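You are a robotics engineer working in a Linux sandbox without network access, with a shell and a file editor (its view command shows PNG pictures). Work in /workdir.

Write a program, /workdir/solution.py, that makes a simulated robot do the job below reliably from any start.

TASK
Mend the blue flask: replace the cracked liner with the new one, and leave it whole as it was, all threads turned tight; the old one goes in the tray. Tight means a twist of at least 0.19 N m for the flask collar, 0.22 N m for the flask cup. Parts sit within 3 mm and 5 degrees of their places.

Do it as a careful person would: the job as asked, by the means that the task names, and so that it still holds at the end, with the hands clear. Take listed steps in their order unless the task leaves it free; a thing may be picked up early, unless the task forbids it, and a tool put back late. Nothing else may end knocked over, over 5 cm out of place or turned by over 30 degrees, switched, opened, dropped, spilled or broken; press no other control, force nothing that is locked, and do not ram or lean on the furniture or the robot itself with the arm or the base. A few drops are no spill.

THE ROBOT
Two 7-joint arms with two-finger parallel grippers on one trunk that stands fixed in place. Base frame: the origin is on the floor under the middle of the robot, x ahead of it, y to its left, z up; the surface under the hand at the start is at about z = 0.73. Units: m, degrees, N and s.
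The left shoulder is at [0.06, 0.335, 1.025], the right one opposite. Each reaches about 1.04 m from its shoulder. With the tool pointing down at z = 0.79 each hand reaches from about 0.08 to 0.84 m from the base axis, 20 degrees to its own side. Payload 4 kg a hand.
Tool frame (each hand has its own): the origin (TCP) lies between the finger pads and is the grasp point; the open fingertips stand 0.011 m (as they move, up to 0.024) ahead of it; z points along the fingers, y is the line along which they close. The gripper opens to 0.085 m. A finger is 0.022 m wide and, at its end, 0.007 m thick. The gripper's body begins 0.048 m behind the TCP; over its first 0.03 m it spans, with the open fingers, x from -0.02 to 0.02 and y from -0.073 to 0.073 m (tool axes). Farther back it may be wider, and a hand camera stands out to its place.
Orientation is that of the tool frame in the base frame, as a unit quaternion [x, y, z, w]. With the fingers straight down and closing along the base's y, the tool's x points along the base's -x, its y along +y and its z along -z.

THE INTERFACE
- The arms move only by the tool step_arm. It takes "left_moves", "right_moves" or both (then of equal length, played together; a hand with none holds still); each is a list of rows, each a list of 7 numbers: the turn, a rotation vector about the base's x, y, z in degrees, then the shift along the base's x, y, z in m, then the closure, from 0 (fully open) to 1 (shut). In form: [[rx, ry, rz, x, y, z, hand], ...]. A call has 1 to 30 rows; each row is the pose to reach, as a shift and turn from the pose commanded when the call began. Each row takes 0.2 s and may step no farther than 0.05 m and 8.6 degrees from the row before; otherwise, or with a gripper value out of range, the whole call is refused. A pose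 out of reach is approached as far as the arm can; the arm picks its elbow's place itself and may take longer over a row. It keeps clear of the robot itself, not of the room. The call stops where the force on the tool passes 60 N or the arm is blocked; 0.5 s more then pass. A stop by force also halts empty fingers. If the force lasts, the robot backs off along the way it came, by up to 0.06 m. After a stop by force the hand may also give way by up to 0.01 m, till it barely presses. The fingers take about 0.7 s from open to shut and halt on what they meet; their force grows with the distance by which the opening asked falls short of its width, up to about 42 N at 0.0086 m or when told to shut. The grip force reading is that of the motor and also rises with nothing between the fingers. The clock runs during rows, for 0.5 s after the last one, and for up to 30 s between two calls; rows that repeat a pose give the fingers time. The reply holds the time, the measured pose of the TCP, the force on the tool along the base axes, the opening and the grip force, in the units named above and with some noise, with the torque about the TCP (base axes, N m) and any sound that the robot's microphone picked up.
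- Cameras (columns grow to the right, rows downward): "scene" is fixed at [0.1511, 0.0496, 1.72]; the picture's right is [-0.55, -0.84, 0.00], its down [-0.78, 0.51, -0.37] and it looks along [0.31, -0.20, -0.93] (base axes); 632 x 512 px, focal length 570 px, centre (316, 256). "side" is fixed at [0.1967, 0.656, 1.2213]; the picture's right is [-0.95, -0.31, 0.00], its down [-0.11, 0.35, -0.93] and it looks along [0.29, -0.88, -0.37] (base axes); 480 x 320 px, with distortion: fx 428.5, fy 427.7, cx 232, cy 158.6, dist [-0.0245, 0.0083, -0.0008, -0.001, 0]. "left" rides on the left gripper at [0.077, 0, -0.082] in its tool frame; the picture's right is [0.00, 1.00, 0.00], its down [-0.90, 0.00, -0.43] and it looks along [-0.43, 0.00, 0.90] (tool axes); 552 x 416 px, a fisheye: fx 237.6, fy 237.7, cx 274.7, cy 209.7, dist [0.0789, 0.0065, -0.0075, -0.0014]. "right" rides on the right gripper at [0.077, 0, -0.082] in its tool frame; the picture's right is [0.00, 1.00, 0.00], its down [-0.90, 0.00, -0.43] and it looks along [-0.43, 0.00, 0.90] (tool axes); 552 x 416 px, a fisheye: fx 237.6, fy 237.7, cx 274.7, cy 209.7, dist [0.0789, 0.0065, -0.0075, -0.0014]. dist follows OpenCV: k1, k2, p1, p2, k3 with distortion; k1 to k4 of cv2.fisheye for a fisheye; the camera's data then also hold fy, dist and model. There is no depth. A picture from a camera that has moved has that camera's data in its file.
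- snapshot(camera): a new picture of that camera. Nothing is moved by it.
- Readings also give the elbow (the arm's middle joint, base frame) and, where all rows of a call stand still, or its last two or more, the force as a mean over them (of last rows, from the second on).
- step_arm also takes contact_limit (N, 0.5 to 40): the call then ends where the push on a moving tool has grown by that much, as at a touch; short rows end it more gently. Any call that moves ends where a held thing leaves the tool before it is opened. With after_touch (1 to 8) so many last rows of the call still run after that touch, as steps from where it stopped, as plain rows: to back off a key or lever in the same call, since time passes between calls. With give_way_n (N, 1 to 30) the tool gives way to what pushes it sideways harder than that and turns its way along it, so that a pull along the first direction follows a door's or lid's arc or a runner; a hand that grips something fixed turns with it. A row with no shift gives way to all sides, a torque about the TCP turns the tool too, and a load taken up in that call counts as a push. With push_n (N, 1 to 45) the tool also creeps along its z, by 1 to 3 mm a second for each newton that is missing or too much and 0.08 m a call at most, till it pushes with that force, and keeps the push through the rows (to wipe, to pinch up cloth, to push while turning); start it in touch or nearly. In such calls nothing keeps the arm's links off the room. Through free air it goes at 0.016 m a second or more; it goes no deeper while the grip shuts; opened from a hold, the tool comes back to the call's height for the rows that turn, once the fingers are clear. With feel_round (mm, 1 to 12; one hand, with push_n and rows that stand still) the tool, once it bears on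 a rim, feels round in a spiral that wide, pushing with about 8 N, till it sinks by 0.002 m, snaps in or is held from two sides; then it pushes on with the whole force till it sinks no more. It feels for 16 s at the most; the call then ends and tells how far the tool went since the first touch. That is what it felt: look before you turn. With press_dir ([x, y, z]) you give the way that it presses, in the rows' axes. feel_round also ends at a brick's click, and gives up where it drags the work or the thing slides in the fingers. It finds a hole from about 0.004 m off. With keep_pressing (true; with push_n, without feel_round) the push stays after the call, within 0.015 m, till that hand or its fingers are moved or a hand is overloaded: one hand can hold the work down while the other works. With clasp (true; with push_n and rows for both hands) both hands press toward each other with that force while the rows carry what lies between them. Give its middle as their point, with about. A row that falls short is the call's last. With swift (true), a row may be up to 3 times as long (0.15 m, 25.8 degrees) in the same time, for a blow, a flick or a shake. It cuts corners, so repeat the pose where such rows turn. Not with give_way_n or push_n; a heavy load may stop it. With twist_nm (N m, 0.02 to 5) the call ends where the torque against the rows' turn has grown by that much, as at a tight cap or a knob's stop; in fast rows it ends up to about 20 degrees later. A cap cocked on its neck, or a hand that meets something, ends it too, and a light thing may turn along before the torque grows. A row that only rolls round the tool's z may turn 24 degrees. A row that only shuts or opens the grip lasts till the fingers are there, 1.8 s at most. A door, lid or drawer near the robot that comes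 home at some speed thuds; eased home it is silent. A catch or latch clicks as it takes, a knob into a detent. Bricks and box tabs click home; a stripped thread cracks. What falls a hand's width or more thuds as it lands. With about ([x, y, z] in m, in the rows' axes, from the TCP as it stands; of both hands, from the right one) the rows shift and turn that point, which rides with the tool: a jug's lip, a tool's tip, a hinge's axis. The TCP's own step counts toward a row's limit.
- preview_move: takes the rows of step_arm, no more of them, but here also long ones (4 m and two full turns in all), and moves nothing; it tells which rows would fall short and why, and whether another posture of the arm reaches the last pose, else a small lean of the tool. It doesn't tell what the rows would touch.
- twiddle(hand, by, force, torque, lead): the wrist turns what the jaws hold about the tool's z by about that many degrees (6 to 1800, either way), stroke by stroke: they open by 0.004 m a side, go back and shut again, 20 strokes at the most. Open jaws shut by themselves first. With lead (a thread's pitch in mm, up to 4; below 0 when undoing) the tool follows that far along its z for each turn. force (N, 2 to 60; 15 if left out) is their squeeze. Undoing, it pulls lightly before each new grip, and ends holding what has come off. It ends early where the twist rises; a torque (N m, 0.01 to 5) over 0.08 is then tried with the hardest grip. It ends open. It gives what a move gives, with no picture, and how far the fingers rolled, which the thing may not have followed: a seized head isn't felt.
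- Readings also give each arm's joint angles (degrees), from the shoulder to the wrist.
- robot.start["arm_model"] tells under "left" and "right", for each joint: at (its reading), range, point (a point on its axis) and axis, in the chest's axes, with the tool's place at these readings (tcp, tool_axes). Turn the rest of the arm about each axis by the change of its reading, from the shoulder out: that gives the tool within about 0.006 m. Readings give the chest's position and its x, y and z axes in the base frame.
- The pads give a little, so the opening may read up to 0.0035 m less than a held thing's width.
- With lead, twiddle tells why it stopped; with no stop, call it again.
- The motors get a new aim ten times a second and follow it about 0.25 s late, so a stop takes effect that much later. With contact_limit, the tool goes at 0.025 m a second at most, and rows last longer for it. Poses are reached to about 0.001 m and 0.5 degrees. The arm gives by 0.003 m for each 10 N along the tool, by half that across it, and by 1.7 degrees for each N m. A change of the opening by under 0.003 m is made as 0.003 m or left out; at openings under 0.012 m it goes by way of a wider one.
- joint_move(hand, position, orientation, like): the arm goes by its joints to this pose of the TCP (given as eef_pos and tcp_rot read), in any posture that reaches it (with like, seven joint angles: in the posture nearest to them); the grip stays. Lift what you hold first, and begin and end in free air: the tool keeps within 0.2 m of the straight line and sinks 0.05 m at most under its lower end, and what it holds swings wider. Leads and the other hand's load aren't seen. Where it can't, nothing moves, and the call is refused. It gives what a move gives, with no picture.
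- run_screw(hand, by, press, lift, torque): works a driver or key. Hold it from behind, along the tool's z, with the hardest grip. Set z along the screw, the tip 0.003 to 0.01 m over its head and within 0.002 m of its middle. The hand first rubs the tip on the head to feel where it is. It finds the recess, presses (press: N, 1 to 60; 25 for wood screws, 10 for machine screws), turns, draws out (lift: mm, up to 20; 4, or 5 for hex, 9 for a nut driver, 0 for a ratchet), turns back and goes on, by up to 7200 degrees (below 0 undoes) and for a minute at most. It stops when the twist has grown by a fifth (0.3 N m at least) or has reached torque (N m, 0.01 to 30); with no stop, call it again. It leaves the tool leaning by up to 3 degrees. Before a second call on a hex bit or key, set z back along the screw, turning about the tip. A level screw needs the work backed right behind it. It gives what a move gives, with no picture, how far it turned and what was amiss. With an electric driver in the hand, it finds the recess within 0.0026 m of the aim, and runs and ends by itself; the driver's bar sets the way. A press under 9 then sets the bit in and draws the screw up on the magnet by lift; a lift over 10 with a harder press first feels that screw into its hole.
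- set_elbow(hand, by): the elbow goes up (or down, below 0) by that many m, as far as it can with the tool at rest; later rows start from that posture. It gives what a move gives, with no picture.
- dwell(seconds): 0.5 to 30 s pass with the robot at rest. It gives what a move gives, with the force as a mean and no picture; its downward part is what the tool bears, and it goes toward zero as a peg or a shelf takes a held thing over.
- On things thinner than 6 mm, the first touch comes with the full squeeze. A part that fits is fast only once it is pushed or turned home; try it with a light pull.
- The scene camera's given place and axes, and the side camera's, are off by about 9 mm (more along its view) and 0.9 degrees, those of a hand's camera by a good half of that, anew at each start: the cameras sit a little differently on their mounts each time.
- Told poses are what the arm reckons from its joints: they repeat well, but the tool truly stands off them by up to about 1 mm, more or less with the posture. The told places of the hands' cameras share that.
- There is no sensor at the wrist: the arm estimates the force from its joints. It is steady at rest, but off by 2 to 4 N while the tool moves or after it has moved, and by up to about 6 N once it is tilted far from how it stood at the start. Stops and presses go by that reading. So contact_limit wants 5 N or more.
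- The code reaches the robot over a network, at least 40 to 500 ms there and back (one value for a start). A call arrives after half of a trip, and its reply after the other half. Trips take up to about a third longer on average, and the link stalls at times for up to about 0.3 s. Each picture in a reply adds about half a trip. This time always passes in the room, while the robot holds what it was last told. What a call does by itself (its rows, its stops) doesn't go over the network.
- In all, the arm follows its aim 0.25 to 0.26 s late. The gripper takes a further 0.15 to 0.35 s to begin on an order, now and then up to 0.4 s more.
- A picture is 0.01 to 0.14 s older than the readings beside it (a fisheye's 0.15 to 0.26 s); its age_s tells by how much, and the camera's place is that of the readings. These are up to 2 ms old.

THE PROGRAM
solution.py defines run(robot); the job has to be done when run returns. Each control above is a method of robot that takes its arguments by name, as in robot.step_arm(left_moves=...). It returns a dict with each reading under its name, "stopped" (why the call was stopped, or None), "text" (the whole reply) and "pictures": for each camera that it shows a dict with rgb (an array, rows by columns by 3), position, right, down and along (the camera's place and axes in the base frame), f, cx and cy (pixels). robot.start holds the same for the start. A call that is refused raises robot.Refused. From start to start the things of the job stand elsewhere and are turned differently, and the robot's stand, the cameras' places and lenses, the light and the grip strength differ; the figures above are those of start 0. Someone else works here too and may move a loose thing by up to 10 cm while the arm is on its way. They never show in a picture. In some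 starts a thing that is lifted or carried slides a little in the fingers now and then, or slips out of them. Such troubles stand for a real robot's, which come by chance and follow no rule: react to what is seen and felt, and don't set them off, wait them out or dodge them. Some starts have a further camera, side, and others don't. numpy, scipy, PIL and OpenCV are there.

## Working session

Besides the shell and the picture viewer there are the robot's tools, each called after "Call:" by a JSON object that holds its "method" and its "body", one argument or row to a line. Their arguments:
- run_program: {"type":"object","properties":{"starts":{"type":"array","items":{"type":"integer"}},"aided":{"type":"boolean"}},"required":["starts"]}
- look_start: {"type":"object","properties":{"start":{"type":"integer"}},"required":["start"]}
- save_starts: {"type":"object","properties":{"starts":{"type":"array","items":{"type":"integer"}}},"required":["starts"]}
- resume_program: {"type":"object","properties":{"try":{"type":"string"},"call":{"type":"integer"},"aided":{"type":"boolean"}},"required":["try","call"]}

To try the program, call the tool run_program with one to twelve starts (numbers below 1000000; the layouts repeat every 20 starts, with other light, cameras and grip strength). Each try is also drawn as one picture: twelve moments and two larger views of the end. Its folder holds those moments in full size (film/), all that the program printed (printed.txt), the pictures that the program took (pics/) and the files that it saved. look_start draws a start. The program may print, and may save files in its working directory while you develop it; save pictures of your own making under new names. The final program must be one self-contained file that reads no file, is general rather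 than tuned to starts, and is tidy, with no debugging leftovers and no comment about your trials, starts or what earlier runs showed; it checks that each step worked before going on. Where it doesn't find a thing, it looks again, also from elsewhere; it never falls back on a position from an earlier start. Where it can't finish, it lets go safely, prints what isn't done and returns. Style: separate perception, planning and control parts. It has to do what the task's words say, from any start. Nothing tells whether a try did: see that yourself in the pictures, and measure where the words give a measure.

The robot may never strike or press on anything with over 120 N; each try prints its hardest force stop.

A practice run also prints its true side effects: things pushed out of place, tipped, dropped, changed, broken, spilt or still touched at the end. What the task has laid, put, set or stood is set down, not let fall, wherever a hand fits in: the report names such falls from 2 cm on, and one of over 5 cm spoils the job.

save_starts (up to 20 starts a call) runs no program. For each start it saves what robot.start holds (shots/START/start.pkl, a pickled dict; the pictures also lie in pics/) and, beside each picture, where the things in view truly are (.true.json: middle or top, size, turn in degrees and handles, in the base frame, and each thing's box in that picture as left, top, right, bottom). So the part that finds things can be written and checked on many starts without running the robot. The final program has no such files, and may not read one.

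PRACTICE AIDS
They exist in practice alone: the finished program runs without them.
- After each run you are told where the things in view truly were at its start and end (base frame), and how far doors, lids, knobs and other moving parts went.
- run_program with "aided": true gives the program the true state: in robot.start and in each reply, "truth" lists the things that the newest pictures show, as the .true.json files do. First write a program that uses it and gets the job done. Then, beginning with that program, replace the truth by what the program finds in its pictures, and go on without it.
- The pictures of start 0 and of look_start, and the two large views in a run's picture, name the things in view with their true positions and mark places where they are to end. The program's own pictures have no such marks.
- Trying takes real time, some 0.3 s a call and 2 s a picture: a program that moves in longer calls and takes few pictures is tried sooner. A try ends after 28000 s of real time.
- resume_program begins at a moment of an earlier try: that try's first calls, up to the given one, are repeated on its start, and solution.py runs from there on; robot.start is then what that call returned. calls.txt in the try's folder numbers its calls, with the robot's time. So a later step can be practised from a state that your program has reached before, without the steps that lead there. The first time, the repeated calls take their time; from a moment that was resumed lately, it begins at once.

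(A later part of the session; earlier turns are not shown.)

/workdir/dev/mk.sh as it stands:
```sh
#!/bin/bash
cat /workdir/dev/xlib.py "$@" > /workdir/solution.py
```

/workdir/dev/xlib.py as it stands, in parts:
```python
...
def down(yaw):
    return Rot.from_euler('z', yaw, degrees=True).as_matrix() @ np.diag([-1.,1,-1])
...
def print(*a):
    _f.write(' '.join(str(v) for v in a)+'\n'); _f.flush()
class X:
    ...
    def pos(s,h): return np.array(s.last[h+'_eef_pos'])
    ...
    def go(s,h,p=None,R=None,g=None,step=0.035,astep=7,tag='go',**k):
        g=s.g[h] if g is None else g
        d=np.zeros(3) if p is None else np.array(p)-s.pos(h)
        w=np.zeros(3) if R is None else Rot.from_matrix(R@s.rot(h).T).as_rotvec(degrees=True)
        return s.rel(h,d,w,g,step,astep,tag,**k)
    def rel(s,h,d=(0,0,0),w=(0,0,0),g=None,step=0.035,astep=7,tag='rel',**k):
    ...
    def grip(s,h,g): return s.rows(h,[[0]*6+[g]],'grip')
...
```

Call:
{"method": "run_program", "body": {
  "starts": [21,22,25,27,28,30,32,36],
  "aided": true
}}

```text
start 21: the program ran to its end; ended at 62 s after 39 calls; force stops 0; side effects: none; picture: runs/010_start21/film.png
truly, at the start (base frame, m): flask casing middle [0.311, 0.143, 0.805], turned -142.0 degrees; new liner middle [0.428, 0.115, 0.817], turned -56.0 degrees; flask cup middle [0.311, 0.143, 0.896], turned -142.0 degrees; tray top [0.464, -0.04, 0.734], turned 83.0 degrees; tray middle [0.464, -0.04, 0.745], turned 83.0 degrees; lemon box middle [0.465, 0.405, 0.739], turned -4.0 degrees
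truly, at the end (base frame, m): flask casing middle [0.311, 0.143, 0.805], turned -142.0 degrees; new liner middle [0.432, 0.115, 0.817], turned -61.0 degrees; flask cup middle [0.311, 0.143, 0.896], turned -142.0 degrees; tray top [0.464, -0.04, 0.734], turned 83.0 degrees; tray middle [0.464, -0.04, 0.745], turned 83.0 degrees; lemon box middle [0.465, 0.405, 0.739], turned -4.0 degrees; leaflet middle [0.717, -0.093, 0.863], turned -93.0 degrees
truly, parts that move: teal mailer right inner wall turns from 90 (shut) to 0 (open) degrees: -0 at the start, -0 to -0 on the way, -0 at the end

start 22: the program crashed; ended at 0 s after 0 calls; force stops 0; side effects: none; picture: runs/010_start22/film.png
truly, at the start (base frame, m): flask casing middle [0.514, 0.096, 0.805], turned -117.0 degrees; new liner middle [0.464, 0.196, 0.817], turned -163.0 degrees; flask cup middle [0.514, 0.096, 0.896], turned -117.0 degrees; tray top [0.415, -0.19, 0.734], turned -90.0 degrees; lemon box middle [0.465, 0.405, 0.739], turned -4.0 degrees; tray middle [0.415, -0.19, 0.745], turned -90.0 degrees; lime box middle [0.485, 0.485, 0.739], turned 3.0 degrees; leaflet middle [0.75, 0.125, 0.863], turned -96.0 degrees; teal mailer right inner wall middle [0.345, 0.508, 0.731], turned to -0.0 degrees (shut 90.0, open 0.0)
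truly, at the end (base frame, m): flask casing middle [0.514, 0.096, 0.805], turned -117.0 degrees; new liner middle [0.464, 0.196, 0.817], turned -163.0 degrees; flask cup middle [0.514, 0.096, 0.896], turned -117.0 degrees; tray top [0.415, -0.19, 0.734], turned -90.0 degrees; lemon box middle [0.465, 0.405, 0.739], turned -4.0 degrees; tray middle [0.415, -0.19, 0.745], turned -90.0 degrees; lime box middle [0.485, 0.485, 0.739], turned 3.0 degrees; leaflet middle [0.75, 0.125, 0.863], turned -96.0 degrees; teal mailer right inner wall middle [0.345, 0.508, 0.731], turned to -0.0 degrees (shut 90.0, open 0.0)
truly, parts that move: teal mailer right inner wall turns from 90 (shut) to 0 (open) degrees: -0 at the start, -0 to -0 on the way, -0 at the end
Traceback (most recent call last):
  File "solution.py", line 87, in run
    o={t['name']:(t['centre'],t['tilt']) for t in robot.start['truth'] if 'centre' in t}
                              ~^^^^^^^^
KeyError: 'tilt'

start 25: the program ran to its end; ended at 41 s after 39 calls; force stops 0; side effects: none; picture: runs/010_start25/film.png
truly, at the start (base frame, m): flask casing middle [0.453, 0.132, 0.805], turned -162.0 degrees; new liner middle [0.33, 0.096, 0.817], turned -113.0 degrees; flask cup middle [0.453, 0.132, 0.896], turned -162.0 degrees; tray top [0.415, -0.19, 0.734], turned -90.0 degrees
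truly, at the end (base frame, m): flask casing middle [0.453, 0.132, 0.805], turned -162.0 degrees; new liner middle [0.329, 0.097, 0.817], turned -113.0 degrees; flask cup middle [0.453, 0.132, 0.896], turned -162.0 degrees; tray top [0.415, -0.19, 0.734], turned -90.0 degrees; leaflet middle [0.672, 0.069, 0.863], turned -96.0 degrees; tray middle [0.415, -0.19, 0.745], turned -90.0 degrees; lemon box middle [0.465, 0.405, 0.739], turned -4.0 degrees
truly, parts that move: teal mailer right inner wall turns from 90 (shut) to 0 (open) degrees: -0 at the start, -0 to -0 on the way, -0 at the end

start 27: the program ran to its end; ended at 40 s after 39 calls; force stops 0; side effects: none; picture: runs/010_start27/film.png
truly, at the start (base frame, m): flask casing middle [0.494, 0.02, 0.805], turned -11.0 degrees; new liner middle [0.4, 0.175, 0.817], turned -158.0 degrees; flask cup middle [0.494, 0.02, 0.896], turned -11.0 degrees; tray top [0.415, -0.19, 0.734], turned -90.0 degrees; tray middle [0.415, -0.19, 0.745], turned -90.0 degrees; leaflet middle [0.716, 0.073, 0.863], turned -91.0 degrees; lemon box middle [0.465, 0.405, 0.739], turned -4.0 degrees
truly, at the end (base frame, m): flask casing middle [0.494, 0.02, 0.805], turned -11.0 degrees; new liner middle [0.399, 0.177, 0.817], turned -163.0 degrees; flask cup middle [0.494, 0.02, 0.896], turned -11.0 degrees; tray top [0.415, -0.19, 0.734], turned -90.0 degrees; lemon box middle [0.465, 0.405, 0.739], turned -4.0 degrees; leaflet middle [0.716, 0.073, 0.863], turned -91.0 degrees; lime box middle [0.485, 0.485, 0.739], turned 3.0 degrees; tray middle [0.415, -0.19, 0.745], turned -90.0 degrees; teal mailer right inner wall middle [0.345, 0.508, 0.731], turned to -0.0 degrees (shut 90.0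, open 0.0)
truly, parts that move: teal mailer right inner wall turns from 90 (shut) to 0 (open) degrees: -0 at the start, -0 to -0 on the way, -0 at the end; teal mailer right wall top turns from 90 (shut) to 0 (open) degrees: -0 at the start, -0 to -0 on the way, -0 at the end; teal mailer right outer wall turns from 90 (shut) to 0 (open) degrees: -0 at the start, -0 to -0 on the way, -0 at the end; teal mailer right back ear turns from 90 (shut) to 0 (open) degrees: 0 at the start, 0 to 0 on the way, 0 at the end; teal mailer right front ear turns from 90 (shut) to 0 (open) degrees: -0 at the start, -0 to -0 on the way, -0 at the end

start 28: the program ran to its end; ended at 39 s after 39 calls; force stops 0; side effects: none; picture: runs/010_start28/film.png
truly, at the start (base frame, m): flask casing middle [0.36, 0.012, 0.805], turned -123.0 degrees; new liner middle [0.416, 0.187, 0.817], turned 169.0 degrees; flask cup middle [0.36, 0.012, 0.896], turned -123.0 degrees; tray top [0.415, -0.19, 0.734], turned -90.0 degrees; tray middle [0.415, -0.19, 0.745], turned -90.0 degrees
truly, at the end (base frame, m): flask casing middle [0.36, 0.012, 0.805], turned -123.0 degrees; new liner middle [0.413, 0.189, 0.817], turned 169.0 degrees; flask cup middle [0.36, 0.012, 0.896], turned -123.0 degrees; tray top [0.415, -0.19, 0.734], turned -90.0 degrees; lemon box middle [0.465, 0.405, 0.739], turned -4.0 degrees; lime box middle [0.485, 0.485, 0.739], turned 3.0 degrees; tray middle [0.415, -0.19, 0.745], turned -90.0 degrees; teal mailer right inner wall middle [0.345, 0.508, 0.731], turned to -0.0 degrees (shut 90.0, open 0.0); teal mailer right wall top middle [0.345, 0.535, 0.731], turned to -0.0 degrees (shut 90.0, open 0.0)
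truly, parts that move: teal mailer right inner wall turns from 90 (shut) to 0 (open) degrees: -0 at the start, -0 to -0 on the way, -0 at the end; teal mailer right wall top turns from 90 (shut) to 0 (open) degrees: -0 at the start, -0 to -0 on the way, -0 at the end; teal mailer right outer wall turns from 90 (shut) to 0 (open) degrees: -0 at the start, -0 to -0 on the way, -0 at the end; teal mailer right back ear turns from 90 (shut) to 0 (open) degrees: 0 at the start, 0 to 0 on the way, 0 at the end; teal mailer right lid wing turns from 90 (shut) to 0 (open) degrees: 0 at the start, 0 to 0 on the way, 0 at the end; teal mailer right front ear turns from 90 (shut) to 0 (open) degrees: -0 at the start, -0 to -0 on the way, -0 at the end

start 30: the program ran to its end; ended at 51 s after 39 calls; force stops 0; side effects: none; picture: runs/010_start30/film.png
truly, at the start (base frame, m): flask casing middle [0.385, 0.064, 0.805], turned -71.0 degrees; new liner middle [0.482, 0.164, 0.817], turned -47.0 degrees; flask cup middle [0.385, 0.064, 0.896], turned -71.0 degrees; tray top [0.468, -0.137, 0.734], turned -27.0 degrees; tray middle [0.468, -0.137, 0.745], turned -27.0 degrees; lemon box middle [0.465, 0.305, 0.739], turned -4.0 degrees; leaflet middle [0.751, -0.19, 0.863], turned -91.0 degrees; lime box middle [0.485, 0.385, 0.739], turned 3.0 degrees
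truly, at the end (base frame, m): flask casing middle [0.385, 0.064, 0.805], turned -71.0 degrees; new liner middle [0.482, 0.165, 0.817], turned -47.0 degrees; flask cup middle [0.385, 0.064, 0.896], turned -71.0 degrees; tray top [0.468, -0.137, 0.734], turned -27.0 degrees; lemon box middle [0.465, 0.305, 0.739], turned -4.0 degrees; lime box middle [0.485, 0.385, 0.739], turned 3.0 degrees; teal mailer right inner wall middle [0.345, 0.408, 0.731], turned to -0.0 degrees (shut 90.0, open 0.0); tray middle [0.468, -0.137, 0.745], turned -27.0 degrees; teal mailer right wall top middle [0.345, 0.435, 0.731], turned to -0.0 degrees (shut 90.0, open 0.0); teal mailer right back ear middle [0.417, 0.469, 0.731], turned to 0.0 degrees (shut 90.0, open 0.0); teal mailer right lid wing middle [0.493, 0.477, 0.731], turned to 0.0 degrees (shut 90.0, open 0.0); teal mailer right outer wall middle [0.345, 0.462, 0.731], turned to -0.0 degrees (shut 90.0, open 0.0)
truly, parts that move: teal mailer right inner wall turns from 90 (shut) to 0 (open) degrees: -0 at the start, -0 to -0 on the way, -0 at the end; teal mailer right wall top turns from 90 (shut) to 0 (open) degrees: -0 at the start, -0 to -0 on the way, -0 at the end; teal mailer right back ear turns from 90 (shut) to 0 (open) degrees: 0 at the start, 0 to 0 on the way, 0 at the end; teal mailer right lid wing turns from 90 (shut) to 0 (open) degrees: 0 at the start, 0 to 0 on the way, 0 at the end; teal mailer right outer wall turns from 90 (shut) to 0 (open) degrees: -0 at the start, -0 to -0 on the way, -0 at the end; teal mailer right front ear turns from 90 (shut) to 0 (open) degrees: -0 at the start, -0 to -0 on the way, -0 at the end; teal mailer lid turns from 90 (shut) to 0 (open) degrees: -0 at the start,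 -0 to -0 on the way, -0 at the end; teal mailer back wall turns from 90 (shut) to 0 (open) degrees: -0 at the start, -0 to -0 on the way, -0 at the end

start 32: the program ran to its end; ended at 48 s after 39 calls; force stops 0; side effects: none; picture: runs/010_start32/film.png
truly, at the start (base frame, m): flask casing middle [0.381, 0.167, 0.805], turned -21.0 degrees; new liner middle [0.357, -0.024, 0.817], turned -121.0 degrees; flask cup middle [0.381, 0.167, 0.896], turned -21.0 degrees; tray top [0.415, -0.19, 0.734], turned -90.0 degrees; tray middle [0.415, -0.19, 0.745], turned -90.0 degrees; lemon box middle [0.465, 0.405, 0.739], turned -4.0 degrees; leaflet middle [0.698, -0.044, 0.863], turned -93.0 degrees
truly, at the end (base frame, m): flask casing middle [0.381, 0.167, 0.805], turned -21.0 degrees; new liner middle [0.356, -0.023, 0.817], turned -121.0 degrees; flask cup middle [0.381, 0.167, 0.896], turned -21.0 degrees; tray top [0.415, -0.19, 0.734], turned -90.0 degrees; tray middle [0.415, -0.19, 0.745], turned -90.0 degrees; leaflet middle [0.698, -0.044, 0.863], turned -93.0 degrees

start 36: the program ran to its end; ended at 39 s after 39 calls; force stops 0; side effects: none; picture: runs/010_start36/film.png
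truly, at the start (base frame, m): flask casing middle [0.351, -0.033, 0.805], turned -20.0 degrees; new liner middle [0.466, 0.005, 0.817], turned -112.0 degrees; flask cup middle [0.351, -0.033, 0.896], turned -20.0 degrees; tray top [0.415, -0.24, 0.734], turned -90.0 degrees; leaflet middle [0.711, 0.015, 0.863], turned -107.0 degrees; tray middle [0.415, -0.24, 0.745], turned -90.0 degrees; lemon box middle [0.465, 0.355, 0.739], turned -4.0 degrees
truly, at the end (base frame, m): flask casing middle [0.351, -0.033, 0.805], turned -20.0 degrees; new liner middle [0.467, 0.004, 0.817], turned -112.0 degrees; flask cup middle [0.351, -0.033, 0.896], turned -20.0 degrees; tray top [0.415, -0.24, 0.734], turned -90.0 degrees; leaflet middle [0.711, 0.015, 0.863], turned -107.0 degrees; tray middle [0.415, -0.24, 0.745], turned -90.0 degrees; lemon box middle [0.465, 0.355, 0.739], turned -4.0 degrees
```

```bash
cd /workdir/runs; for d in 010_*; do echo "$d: $(grep -o "rel \[.*" $d/log.txt | sed 's/rel //; s/  */ /g' | sed -n '3,7p;11,15p' | awk '{gsub(/[\[\]]/,""); printf "(%.0f %.0f %.0f)", $1*1000,$2*1000,$3*1000}') tilts $(grep -o "new liner': (\[[^]]*\], [0-9]*" $d/log.txt | awk '{printf $NF" "}')"; grep -v "stop=None $\|rel \[\|^start\|changed by as much" $d/log.txt | cut -c1-200; done; tail -2 010_start21/calls.txt
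```

```text
010_start21: (49 -253 -378)(49 -254 -439)(50 -308 -437)(50 -248 -437)(-0 -1 -113)(0 0 -94)(0 0 -94)(0 1 -94)(0 0 -94)(1 0 -95) tilts 0 0 0 0 0 0 0 0 0 0 0 0 0 0 0 0 0 
4.3 go l p=[0.3793, 0.3675, 1.1551] yaw=2.7 F=[0.2, 2.2, 0.4] T=[-0.44, 0.22, -0.05] gap=0.0592 gf=0.1 stop=None ['left hand out of reach, approached as far as the arm can: row 2 (row 2: joint 7 at it
6.1 go l p=[0.3793, 0.3676, 1.1552] yaw=2.7 F=[0.1, 2.2, 0.5] T=[-0.42, 0.2, -0.06] gap=0.0592 gf=0.0 stop=None ['left hand out of reach, approached as far as the arm can: row 1 (row 1: joint 7 at its
16.4 rel l p=[0.3778, 0.4234, 1.2539] yaw=39.5 F=[1.1, -1.1, -0.1] T=[0.09, 0.1, -0.02] gap=0.0 gf=21.0 stop=None ['left hand out of reach, approached as far as the arm can: row 6 (row 6: joint 6, 7 a
47.3 rel l p=[0.4306, 0.1147, 0.9905] yaw=30.3 F=[-0.3, 0.7, -3.0] T=[-0.2, 0.04, -0.18] gap=0.0326 gf=26.4 stop=None ['left hand out of reach, approached as far as the arm can: row 3 (row 3: joint 6,
49.1 rel l p=[0.4306, 0.117, 0.9901] yaw=30.9 F=[0.8, -0.5, -0.7] T=[0.04, 0.17, -0.03] gap=0.0326 gf=26.0 stop=None ['left hand out of reach, approached as far as the arm can: row 1 (row 1: joint 6, 
010_start22:  tilts 
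010_start25: (-1 -0 -94)(-1 -0 -93)(-0 -0 -93)(-1 0 -93)(0 0 -94)(0 0 -93)(-0 -0 -93)(0 -0 -94)(-0 -1 -94)(-0 -1 -93) tilts 0 0 0 0 0 0 0 0 0 0 0 0 0 1 0 0 0 
010_start27: (-0 0 -93)(-1 -1 -93)(-0 -0 -94)(-1 -0 -93)(-1 1 -93)(0 0 -94)(0 -0 -93)(-1 -0 -93)(-0 1 -93)(-0 0 -94) tilts 0 0 0 0 0 0 0 1 0 0 0 0 0 0 1 0 0 
010_start28: (-1 -0 -94)(0 0 -94)(-0 1 -94)(-0 -0 -94)(-0 0 -94)(-1 0 -93)(-1 -0 -93)(-1 0 -93)(-1 1 -93)(-1 -0 -93) tilts 0 0 0 0 0 0 0 0 0 0 0 0 0 0 0 0 0 
010_start30: (1 0 -94)(0 1 -94)(0 1 -93)(-0 0 -93)(1 1 -93)(-0 0 -92)(-0 -0 -93)(-0 0 -93)(-0 1 -93)(-0 -0 -93) tilts 0 0 0 0 0 0 0 0 0 0 0 0 0 0 0 0 0 
010_start32: (0 -0 -94)(0 0 -94)(0 0 -93)(0 1 -93)(1 1 -93)(0 -1 -92)(1 -1 -92)(0 -0 -92)(1 -0 -92)(0 0 -92) tilts 0 0 0 0 0 0 0 0 0 0 0 0 0 0 0 0 0 
010_start36: (0 -0 -93)(-0 0 -93)(-0 0 -93)(0 0 -93)(0 0 -92)(0 -0 -92)(-0 -2 -92)(2 -1 -93)(-0 -0 -92)(1 -0 -92) tilts 0 0 0 0 0 0 0 0 0 0 0 0 0 1 0 0 0 
38 60.7 s step_arm
39 61.2 s snapshot
```

```bash
cd /workdir/dev; cat > e10.py <<'E'
def run(robot):
    x=X(robot,{'left':1.,'right':0.68})
    c=np.array([0.4160,0.1046]); D=down(-20)
    def tr(*names):
        r=robot.snapshot(camera='left'); r2=robot.snapshot(camera='right')
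        o={t['name']:t for t in r['truth']+r2['truth']}
        print('>>',[(n,o[n]['centre'],o[n]['tilt'],o[n]['yaw']) for n in names if n in o])
    def probe(name,offs,z0,z1,R):
        for o in offs:
            x.go('right',[c[0]+o[0]/1000,c[1]+o[1]/1000,z0],R,step=0.01); x.go('right',[c[0]+o[0]/1000,c[1]+o[1]/1000,z0],R)
            p0=x.pos('right')
            r=x.rel('right',[0,0,z1-z0],contact_limit=6,step=0.002)
            print('>>',name,o,'from',np.round((p0[:2]-c)*1000,1),'to',np.round((x.pos('right')[:2]-c)*1000,1),'z',x.pos('right')[2],bool(r['stopped']),r['right_wrist_force'])
            if o is offs[-1]: break
            x.go('right',[*x.pos('right')[:2],z0],step=0.01)
    probe('liner',[(0,1.5),(0,-2.5),(0,3.5),(2.5,0),(-3.5,0),(0,-4.5),(0,0)],1.066,1.046,D)
    x.go('right',[c[0],c[1],0.93],D,step=0.01)
    x.go('right',[c[0],c[1],0.905],D,contact_limit=8,step=0.005)
    x.grip('right',0.3)
    x.go('right',[c[0],c[1],1.0],D,g=0.3)
    def fetch(p,z,zz,g=0):
        x.go('right',[*p,1.0],D,g=g); x.go('right',[*p,z+0.04],D); x.go('right',[*p,z],D,step=0.01); x.grip('right',1)
        x.go('right',[*p,zz],D); x.go('right',[*c,zz],D)
    def screw(name,z):
        x.go('right',R=down(-20))
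        for k in range(7):
            r=x.rel('right',[0,0,0],[0,0,-150],astep=5,tag='turn',push_n=5,twist_nm=0.25)
            print('>> turn',x.pos('right'),r['right_ft_torque'],r['left_ft_torque'],r['stopped']); tr(name,'flask casing')
            if r['stopped']: break
            x.grip('right',0.05)
            x.rel('right',w=[0,0,150],astep=20,tag='back'); x.go('right',[*c,z],down(-20))
            x.grip('right',1)
        for k in range(3):
            r=x.rel('right',[0,0,0],[0,0,-20],astep=1,tag='turn',twist_nm=0.2)
            print('>> tight',r['right_ft_torque'],r['left_ft_torque'],r['stopped'],r['text'].split('\n')[-1]); tr(name,'flask casing')
        x.grip('right',0.0); print('>> open',x.last['right_ft_torque'],x.last['left_ft_torque'])
        x.go('right',[*c,1.0],D)
    fetch((0.52,-0.02),0.755,0.96)
    x.go('right',[*c,0.945],D); tr('flask collar')
    probe('collar',[(0,1.5),(0,-2.5),(0,3.5),(2.5,0),(-3.5,0),(0,0)],0.942,0.895,D)
    tr('flask collar')
    screw('flask collar',0.896)
    fetch((0.43,-0.021),0.7645,0.97,0.3)
    x.go('right',[*c,0.952],D); tr('flask stopper','new liner')
    probe('stopper',[(0,1.5),(0,-2.5),(0,3.5),(2.5,0),(-3.5,0),(0,0)],0.951,0.925,D)
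    x.grip('right',0.3); x.go('right',[*c,1.0],D); tr('flask stopper','new liner')
    fetch((0.30,-0.049),0.776,0.99)
    x.go('right',[*c,0.93],D,step=0.01); tr('flask cup')
    probe('cup',[(0,1.5),(0,-2.5),(0,3.5),(2.5,0),(0,0)],0.933,0.900,D)
    tr('flask cup')
    screw('flask cup',0.905)
E
./mk.sh e10.py
```

```text
(no output)
```

Call:
{"method": "resume_program", "body": {
  "try": "006_start9",
  "call": 133,
  "aided": true
}}

```text
start 9: the program ran to its end; ended at 547 s after 196 calls; force stops 0; side effects: vac casing is still touched; picture: runs/011_start9/film.png
truly, at the start (base frame, m): flask casing middle [0.416, 0.104, 0.805], turned -72.0 degrees; new liner middle [0.551, 0.118, 0.817], turned -117.0 degrees; flask cup middle [0.416, 0.104, 0.896], turned -72.0 degrees; tray top [0.515, -0.19, 0.734], turned -90.0 degrees; lemon box middle [0.565, 0.405, 0.739], turned -4.0 degrees
truly, at the end (base frame, m): flask casing middle [0.416, 0.106, 0.805], turned -79.0 degrees; new liner middle [0.416, 0.106, 0.825], turned 137.0 degrees; flask cup middle [0.416, 0.106, 0.9], turned -59.0 degrees; cracked liner middle [0.514, -0.189, 0.821], turned -72.0 degrees; tray top [0.515, -0.19, 0.734], turned -90.0 degrees; tray middle [0.515, -0.19, 0.745], turned -90.0 degrees; lemon box middle [0.565, 0.405, 0.739], turned -4.0 degrees; leaflet middle [0.817, 0.069, 0.863], turned -77.0 degrees; lime box middle [0.585, 0.485, 0.739], turned 3.0 degrees
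truly, parts that move: teal mailer right inner wall turns from 90 (shut) to 0 (open) degrees: -0 at the start, -0 to -0 on the way, -0 at the end; teal mailer right wall top turns from 90 (shut) to 0 (open) degrees: -0 at the start, -0 to -0 on the way, -0 at the end
```

```bash
cd /workdir/runs/$(ls /workdir/runs | tail -1); pwd; grep "^>>" log.txt | sed 's/flask //g; s/; the commanded pose.*//; s/stopped in //' | cut -c1-200; grep -i "sound\|crack\|click" log.txt | cut -c1-200 | head
```

```text
/workdir/runs/011_start9
>> liner (0, 1.5) from [-0.7  1.3] to [0.  0.8] z 1.0459 False [-0.7, 0.4, 0.0]
>> liner (0, -2.5) from [ 0.4 -2.2] to [ 0.3 -2. ] z 1.0466 False [-0.5, -0.5, -1.5]
>> liner (0, 3.5) from [-0.3  3.6] to [0.4 2.9] z 1.0578 True [-0.8, -0.5, -0.5]
>> liner (2.5, 0) from [2.8 0.3] to [2.  0.4] z 1.0452 False [-0.1, 0.0, -0.5]
>> liner (-3.5, 0) from [-3.6  0.1] to [-3.1  0.1] z 1.0462 False [0.5, -0.6, -1.2]
>> liner (0, -4.5) from [ 0.  -5.3] to [-0.3 -4.4] z 1.0577 True [-1.3, 0.0, -0.6]
>> liner (0, 0) from [ 0.  -0.3] to [0.7 0.2] z 1.0466 False [0.0, -0.8, -1.2]
>> [('collar', [0.416, 0.105, 0.939], 0, -112.0)]
>> collar (0, 1.5) from [0.4 1.2] to [-0.5  0.7] z 0.8986 True [-0.7, -0.1, 0.9]
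>> collar (0, -2.5) from [ 0.  -2.3] to [-0.5 -1.9] z 0.906 True [-0.5, 0.6, -0.3]
>> collar (0, 3.5) from [0.3 2.9] to [0.5 2.5] z 0.9046 True [-1.2, -0.4, 0.5]
>> collar (2.5, 0) from [2.1 0. ] to [1.9 0.2] z 0.9042 True [0.3, -0.4, 0.8]
>> collar (-3.5, 0) from [-4.1  0.2] to [-2.7 -0.1] z 0.9044 True [0.8, -0.6, 0.8]
>> collar (0, 0) from [ 0.4 -0.9] to [-0.7  0. ] z 0.8986 True [-0.1, 0.2, 0.6]
>> [('collar', [0.416, 0.105, 0.893], 0, -113.0)]
>> turn [0.4159 0.1047 0.8972] [-0.02, -0.19, 0.03] [0.07, -0.13, -0.5] None
>> [('collar', [0.416, 0.104, 0.891], 0, 97.0), ('casing', [0.416, 0.105, 0.805], 0, -73.0)]
>> turn [0.4146 0.1044 0.8951] [-0.2, -0.29, -0.08] [0.3, -0.2, -0.31] None
>> [('collar', [0.417, 0.105, 0.89], 0, -53.0), ('casing', [0.416, 0.105, 0.805], 0, -74.0)]
>> turn [0.4148 0.1048 0.8951] [-0.05, -0.31, 0.02] [0.26, -0.18, -0.18] None
>> [('collar', [0.416, 0.105, 0.889], 0, 157.0), ('casing', [0.416, 0.105, 0.805], 0, -74.0)]
>> turn [0.4152 0.1049 0.8951] [-0.18, -0.13, -0.1] [0.43, -0.26, -0.26] None
>> [('collar', [0.416, 0.105, 0.888], 0, 8.0), ('casing', [0.416, 0.105, 0.805], 0, -74.0)]
>> turn [0.4152 0.1044 0.8956] [-0.34, -0.14, -0.09] [0.73, -0.22, -0.23] row 22 (right hand): the torque grew by the amount asked
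>> [('collar', [0.416, 0.105, 0.887], 0, -95.0), ('casing', [0.416, 0.105, 0.805], 0, -75.0)]
>> tight [0.14, -0.25, -0.19] [0.19, -0.06, -0.35] row 12 (right hand): the torque grew by the amount asked
>> [('collar', [0.416, 0.105, 0.887], 0, -106.0), ('casing', [0.416, 0.105, 0.805], 0, -76.0)]
>> tight [-0.1, -0.15, -0.14] [0.13, -0.28, -0.27] row 3 (right hand): the torque grew by the amount asked
>> [('collar', [0.416, 0.105, 0.887], 0, -106.0), ('casing', [0.416, 0.105, 0.805], 0, -76.0)]
>> tight [-0.24, -0.19, -0.11] [0.37, -0.23, -0.34] row 3 (right hand): the torque grew by the amount asked
>> [('collar', [0.415, 0.105, 0.887], 0, -107.0), ('casing', [0.416, 0.105, 0.805], 0, -77.0)]
>> open [-0.21, -0.31, -0.05] [0.41, -0.14, -0.41]
>> [('stopper', [0.416, 0.104, 0.933], 0, -74.0), ('new liner', [0.415, 0.104, 0.825], 0, 140.0)]
>> stopper (0, 1.5) from [-0.5  1. ] to [-0.2  0.8] z 0.932 True [-0.1, 0.1, 0.3]
>> stopper (0, -2.5) from [-0.6 -2.5] to [-0.4 -1.4] z 0.9318 True [-0.7, 0.1, 0.6]
>> stopper (0, 3.5) from [-0.7  3.6] to [0.1 4.2] z 0.9466 True [-1.1, -0.5, 1.4]
>> stopper (2.5, 0) from [ 2.7 -1. ] to [ 2.8 -0.5] z 0.9468 True [-0.7, 1.0, 0.3]
>> stopper (-3.5, 0) from [-3.   0.4] to [-2.1  0.2] z 0.9319 True [1.0, -0.5, -0.3]
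>> stopper (0, 0) from [ 0.9 -0.8] to [0.6 0.2] z 0.9318 True [-1.8, -0.8, 0.1]
>> [('stopper', [0.416, 0.105, 0.913], 0, -73.0), ('new liner', [0.415, 0.105, 0.825], 0, 139.0)]
>> [('cup', [0.417, 0.105, 0.924], 1, 176.0)]
>> cup (0, 1.5) from [0.1 1. ] to [-0.2  0.6] z 0.9119 True [-1.9, -0.2, -0.4]
>> cup (0, -2.5) from [-0.3 -1.4] to [-0.1 -2.2] z 0.9094 True [-0.4, 3.2, 0.4]
>> cup (0, 3.5) from [0.5 2.5] to [0.  3.1] z 0.9125 True [0.6, -2.6, -0.4]
>> cup (2.5, 0) from [2.8 0.1] to [ 2.7 -0.6] z 0.9182 True [-2.3, 0.3, -0.1]
>> cup (0, 0) from [ 1.1 -0.7] to [-1.   1.2] z 0.9082 True [0.6, 0.8, -1.4]
>> [('cup', [0.416, 0.106, 0.902], 0, 173.0)]
>> turn [0.4152 0.1055 0.9065] [-0.2, -0.01, -0.26] [0.2, -0.12, -0.26] None
>> [('cup', [0.415, 0.106, 0.901], 0, 23.0), ('casing', [0.415, 0.106, 0.805], 0, -78.0)]
>> turn [0.4163 0.1048 0.9057] [-0.1, -0.16, -0.04] [0.35, -0.19, -0.26] row 6 (right hand): the torque grew by the amount asked
>> [('cup', [0.416, 0.106, 0.9], 0, -3.0), ('casing', [0.416, 0.106, 0.805], 0, -79.0)]
>> tight [-0.39, -0.2, 0.04] [0.52, -0.37, -0.28] row 17 (right hand): the torque grew by the amount asked
>> [('cup', [0.416, 0.106, 0.9], 0, -19.0), ('casing', [0.416, 0.106, 0.805], 0, -79.0)]
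>> tight [0.1, -0.17, -0.1] [0.14, -0.19, -0.23] None chest axes: [[1.0, 0.0, 0.0], [0.0, 1.0, 0.0], [0.0, 0.0, 1.0]]
>> [('cup', [0.416, 0.106, 0.9], 0, -39.0), ('casing', [0.416, 0.106, 0.805], 0, -79.0)]
>> tight [0.04, 0.0, -0.1] [0.16, -0.28, -0.37] None chest axes: [[1.0, 0.0, 0.0], [0.0, 1.0, 0.0], [0.0, 0.0, 1.0]]
>> [('cup', [0.416, 0.106, 0.9], 0, -59.0), ('casing', [0.416, 0.106, 0.805], 0, -79.0)]
>> open [-0.21, -0.11, -0.06] [0.37, -0.27, -0.36]
```

```bash
cd /workdir; ls; ls dev runs; cat dev/xlib.py; cat dev/geo.py; cat dev/mk.sh; cat dev/mont.py
```

```text
dev
pics
runs
shots
solution.py
start0
tmp
dev:
e1.py
e10.py
e2.py
e3.py
e4.py
e5.py
e6.py
e7.py
e8.py
e9.py
geo.py
log.txt
mk.sh
mont.py
xlib.py

runs:
002_start9
003_start9
004_start9
005_start9
006_start9
007_start9
008_start9
009_start19
010_start21
010_start22
010_start25
010_start27
010_start28
010_start30
010_start32
010_start36
011_start9
import numpy as np, cv2, pickle, json
from scipy.spatial.transform import Rotation as Rot
np.set_printoptions(precision=4, suppress=True, linewidth=200)
def down(yaw):
    return Rot.from_euler('z', yaw, degrees=True).as_matrix() @ np.diag([-1.,1,-1])
def side(az, pitch):
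    a,p=np.radians([az,pitch])
    z=np.array([np.cos(a)*np.cos(p),np.sin(a)*np.cos(p),-np.sin(p)])
    x=np.array([np.cos(a)*np.sin(p),np.sin(a)*np.sin(p),np.cos(p)])
    return np.column_stack([x,np.cross(z,x),z])
_f=open('log.txt','w')
def print(*a):
    _f.write(' '.join(str(v) for v in a)+'\n'); _f.flush()
class X:
    def __init__(s, robot, grips=None):
        s.r=robot; s.last=robot.start; s.g=grips or {'left':0.,'right':0.}; s.n=0; s.log=[]
    def pos(s,h): return np.array(s.last[h+'_eef_pos'])
    def rot(s,h): return Rot.from_quat(s.last[h+'_tcp_rot']).as_matrix()
    def note(s,r,tag,h=None,full=False):
        if h+'_eef_pos' in r if h else True:
            s.last=r
        if full: print('##',tag,r['text']); return r
        hs=[h] if h else ['left','right']
        extra=[l for l in r['text'].split('\n') if not l.startswith(('left_','right_','chest','time_s','left joints','right joints','stopped'))]
        for h in hs:
            R=s.rot(h)
            print(f"{r['time_s']:.1f} {tag} {h[0]} p={r[h+'_eef_pos']} yaw={np.degrees(np.arctan2(-R[1,0],-R[0,0])):.1f} F={r[h+'_wrist_force']} T={r[h+'_ft_torque']} gap={r[h+'_finger_gap']} gf={r[h+'_gripper_force']} stop={str(r['stopped'])[:110]}", extra or '')
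        return r
    def rows(s,h,rows,tag='rows',**k):
        s.g[h]=rows[-1][6]
        return s.note(s.r.step_arm(**{h+'_moves':[[float(v) for v in q] for q in rows]},**k),tag,h)
    def go(s,h,p=None,R=None,g=None,step=0.035,astep=7,tag='go',**k):
        g=s.g[h] if g is None else g
        d=np.zeros(3) if p is None else np.array(p)-s.pos(h)
        w=np.zeros(3) if R is None else Rot.from_matrix(R@s.rot(h).T).as_rotvec(degrees=True)
        return s.rel(h,d,w,g,step,astep,tag,**k)
    def rel(s,h,d=(0,0,0),w=(0,0,0),g=None,step=0.035,astep=7,tag='rel',**k):
        g=s.g[h] if g is None else g
        d=np.array(d,float); w=np.array(w,float)
        n=int(max(1,np.ceil(np.linalg.norm(d)/step),np.ceil(np.linalg.norm(w)/astep)))
        done=0
        while done<n:
            m=min(30,n-done)
            r=s.rows(h,[[*(w*i/n),*(d*i/n),g] for i in range(1,m+1)],tag,**k)
            done+=m
            if r['stopped']: break
        return r
    def grip(s,h,g): return s.rows(h,[[0]*6+[g]],'grip')
    def snap(s,*cams,truth=False):
        for c in cams:
            r=s.r.snapshot(camera=c)
        if truth: s.truth(r) if truth is True else s.truth(r,truth)
        return r
    def truth(s,r,keys=('flask','liner')):
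        for t in r.get('truth',[]):
            if any(k in t['name'] for k in keys): print('    T',*[v for k,v in t.items() if k!='box'])
    def thing(s,name,r=None):
        for t in (r or s.r.start)['truth']:
            if t['name']==name and 'centre' in t: return t
class Kin:
    def __init__(s,m,chest):
        s.at=np.array(m['at']); s.pt=np.array(m['point'])+chest; s.ax=np.array(m['axis']); s.ax/=np.linalg.norm(s.ax,axis=1)[:,None]
        s.tcp=np.array(m['tcp'])+chest; s.R=np.array(m['tool_axes']).T; s.rng=np.array(m['range'])
    def fk(s,q):
        Rs=Rot.from_rotvec(s.ax*np.radians(np.array(q)-s.at)[:,None]).as_matrix()
        R=np.eye(3); t=np.zeros(3); pts=[]
        for Ri,p in zip(Rs,s.pt):
            pts.append(R@p+t); t=R@(p-Ri@p)+t; R=R@Ri
        return R@s.tcp+t,R@s.R,np.array(pts)
    def ik(s,p,R,swivel,q0,sgn):
        from scipy.optimize import least_squares
        S=s.pt[1]; W=np.array(p)-0.3095*R[:,2]; d=np.linalg.norm(W-S); u=(W-S)/d
        a=(0.4208**2-0.3143**2+d*d)/(2*d); h=np.sqrt(max(0.4208**2-a*a,0))
        up=np.array([0,0,1.])-u*u[2]; up/=np.linalg.norm(up); out=np.cross(up,u)*sgn
        E=S+a*u+h*(np.cos(np.radians(swivel))*up+np.sin(np.radians(swivel))*out)
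        def res(q):
            P,Q,pts=s.fk(q)
            return np.r_[P-p,0.3*Rot.from_matrix(Q@R.T).as_rotvec(),0.1*(pts[3]-E)]
        r=least_squares(res,q0,bounds=(s.rng[:,0],s.rng[:,1]))
        return r.x,np.linalg.norm(r.fun[:6]),s.fk(r.x)[2]
import numpy as np, cv2, pickle, json
from PIL import Image
def load(path):
    p=json.load(open(path.replace('.png','.json'))); p['rgb']=np.array(Image.open(path).convert('RGB')); return p
def project(p,P):
    Q=(np.asarray(P,float)-np.array(p['position']))@np.array([p['right'],p['down'],p['along']]).T
    x,y,z=Q[...,0],Q[...,1],Q[...,2]
    if p.get('model')=='fisheye':
        r=np.hypot(x,y)+1e-12; t=np.arctan2(r,z); k=p['dist']; t2=t*t
        d=t*(1+t2*(k[0]+t2*(k[1]+t2*(k[2]+t2*k[3]))))/r
        d=np.where(t<1.3,d,np.nan)
        return np.stack([p['cx']+p['f']*x*d,p['cy']+p['fy']*y*d],-1)
    z=np.where(z>0,z,np.nan)
    return np.stack([p['cx']+p['f']*x/z,p['cy']+p.get('fy',p['f'])*y/z],-1)
def rect(p,z=0.73,xr=(0.1,1.0),yr=(-0.8,0.6),res=0.003):
    X,Y=np.meshgrid(np.arange(xr[1],xr[0],-res),np.arange(yr[1],yr[0],-res),indexing='ij')
    uv=np.nan_to_num(project(p,np.stack([X,Y,X*0+z],-1)),nan=-10).astype(np.float32)
    return cv2.remap(p['rgb'],uv[...,0],uv[...,1],cv2.INTER_LINEAR)
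def grid(im,xr=(0.1,1.0),yr=(-0.8,0.6),res=0.003,step=0.1):
    im=im.copy()
    for x in np.arange(np.ceil(xr[0]/step)*step,xr[1],step):
        r=int((xr[1]-x)/res); cv2.line(im,(0,r),(im.shape[1],r),(255,0,0),1); cv2.putText(im,f'{x:.1f}',(0,r),0,0.35,(255,255,0))
    for y in np.arange(np.ceil(yr[0]/step)*step,yr[1],step):
        c=int((yr[1]-y)/res); cv2.line(im,(c,0),(c,im.shape[0]),(255,0,0),1); cv2.putText(im,f'{y:.1f}',(c,10),0,0.35,(255,255,0))
    return im
#!/bin/bash
cat /workdir/dev/xlib.py "$@" > /workdir/solution.py
#!/usr/bin/env python3
import sys,glob
from PIL import Image, ImageDraw
# mont.py out cols scale files...
out,cols,sc=sys.argv[1],int(sys.argv[2]),float(sys.argv[3]); fs=sys.argv[4:]
w,h=int(552*sc),int(416*sc)
W=Image.new('RGB',(w*cols,h*((len(fs)+cols-1)//cols)))
for k,f in enumerate(fs):
    im=Image.open(f).convert('RGB'); s=min(w/im.width,h/im.height)
    im=im.resize((int(im.width*s),int(im.height*s)),Image.LANCZOS)
    ImageDraw.Draw(im).text((3,3),f.split('/')[-1],fill=(255,255,0))
    W.paste(im,((k%cols)*w,(k//cols)*h))
W.save('/workdir/tmp/'+out)
```

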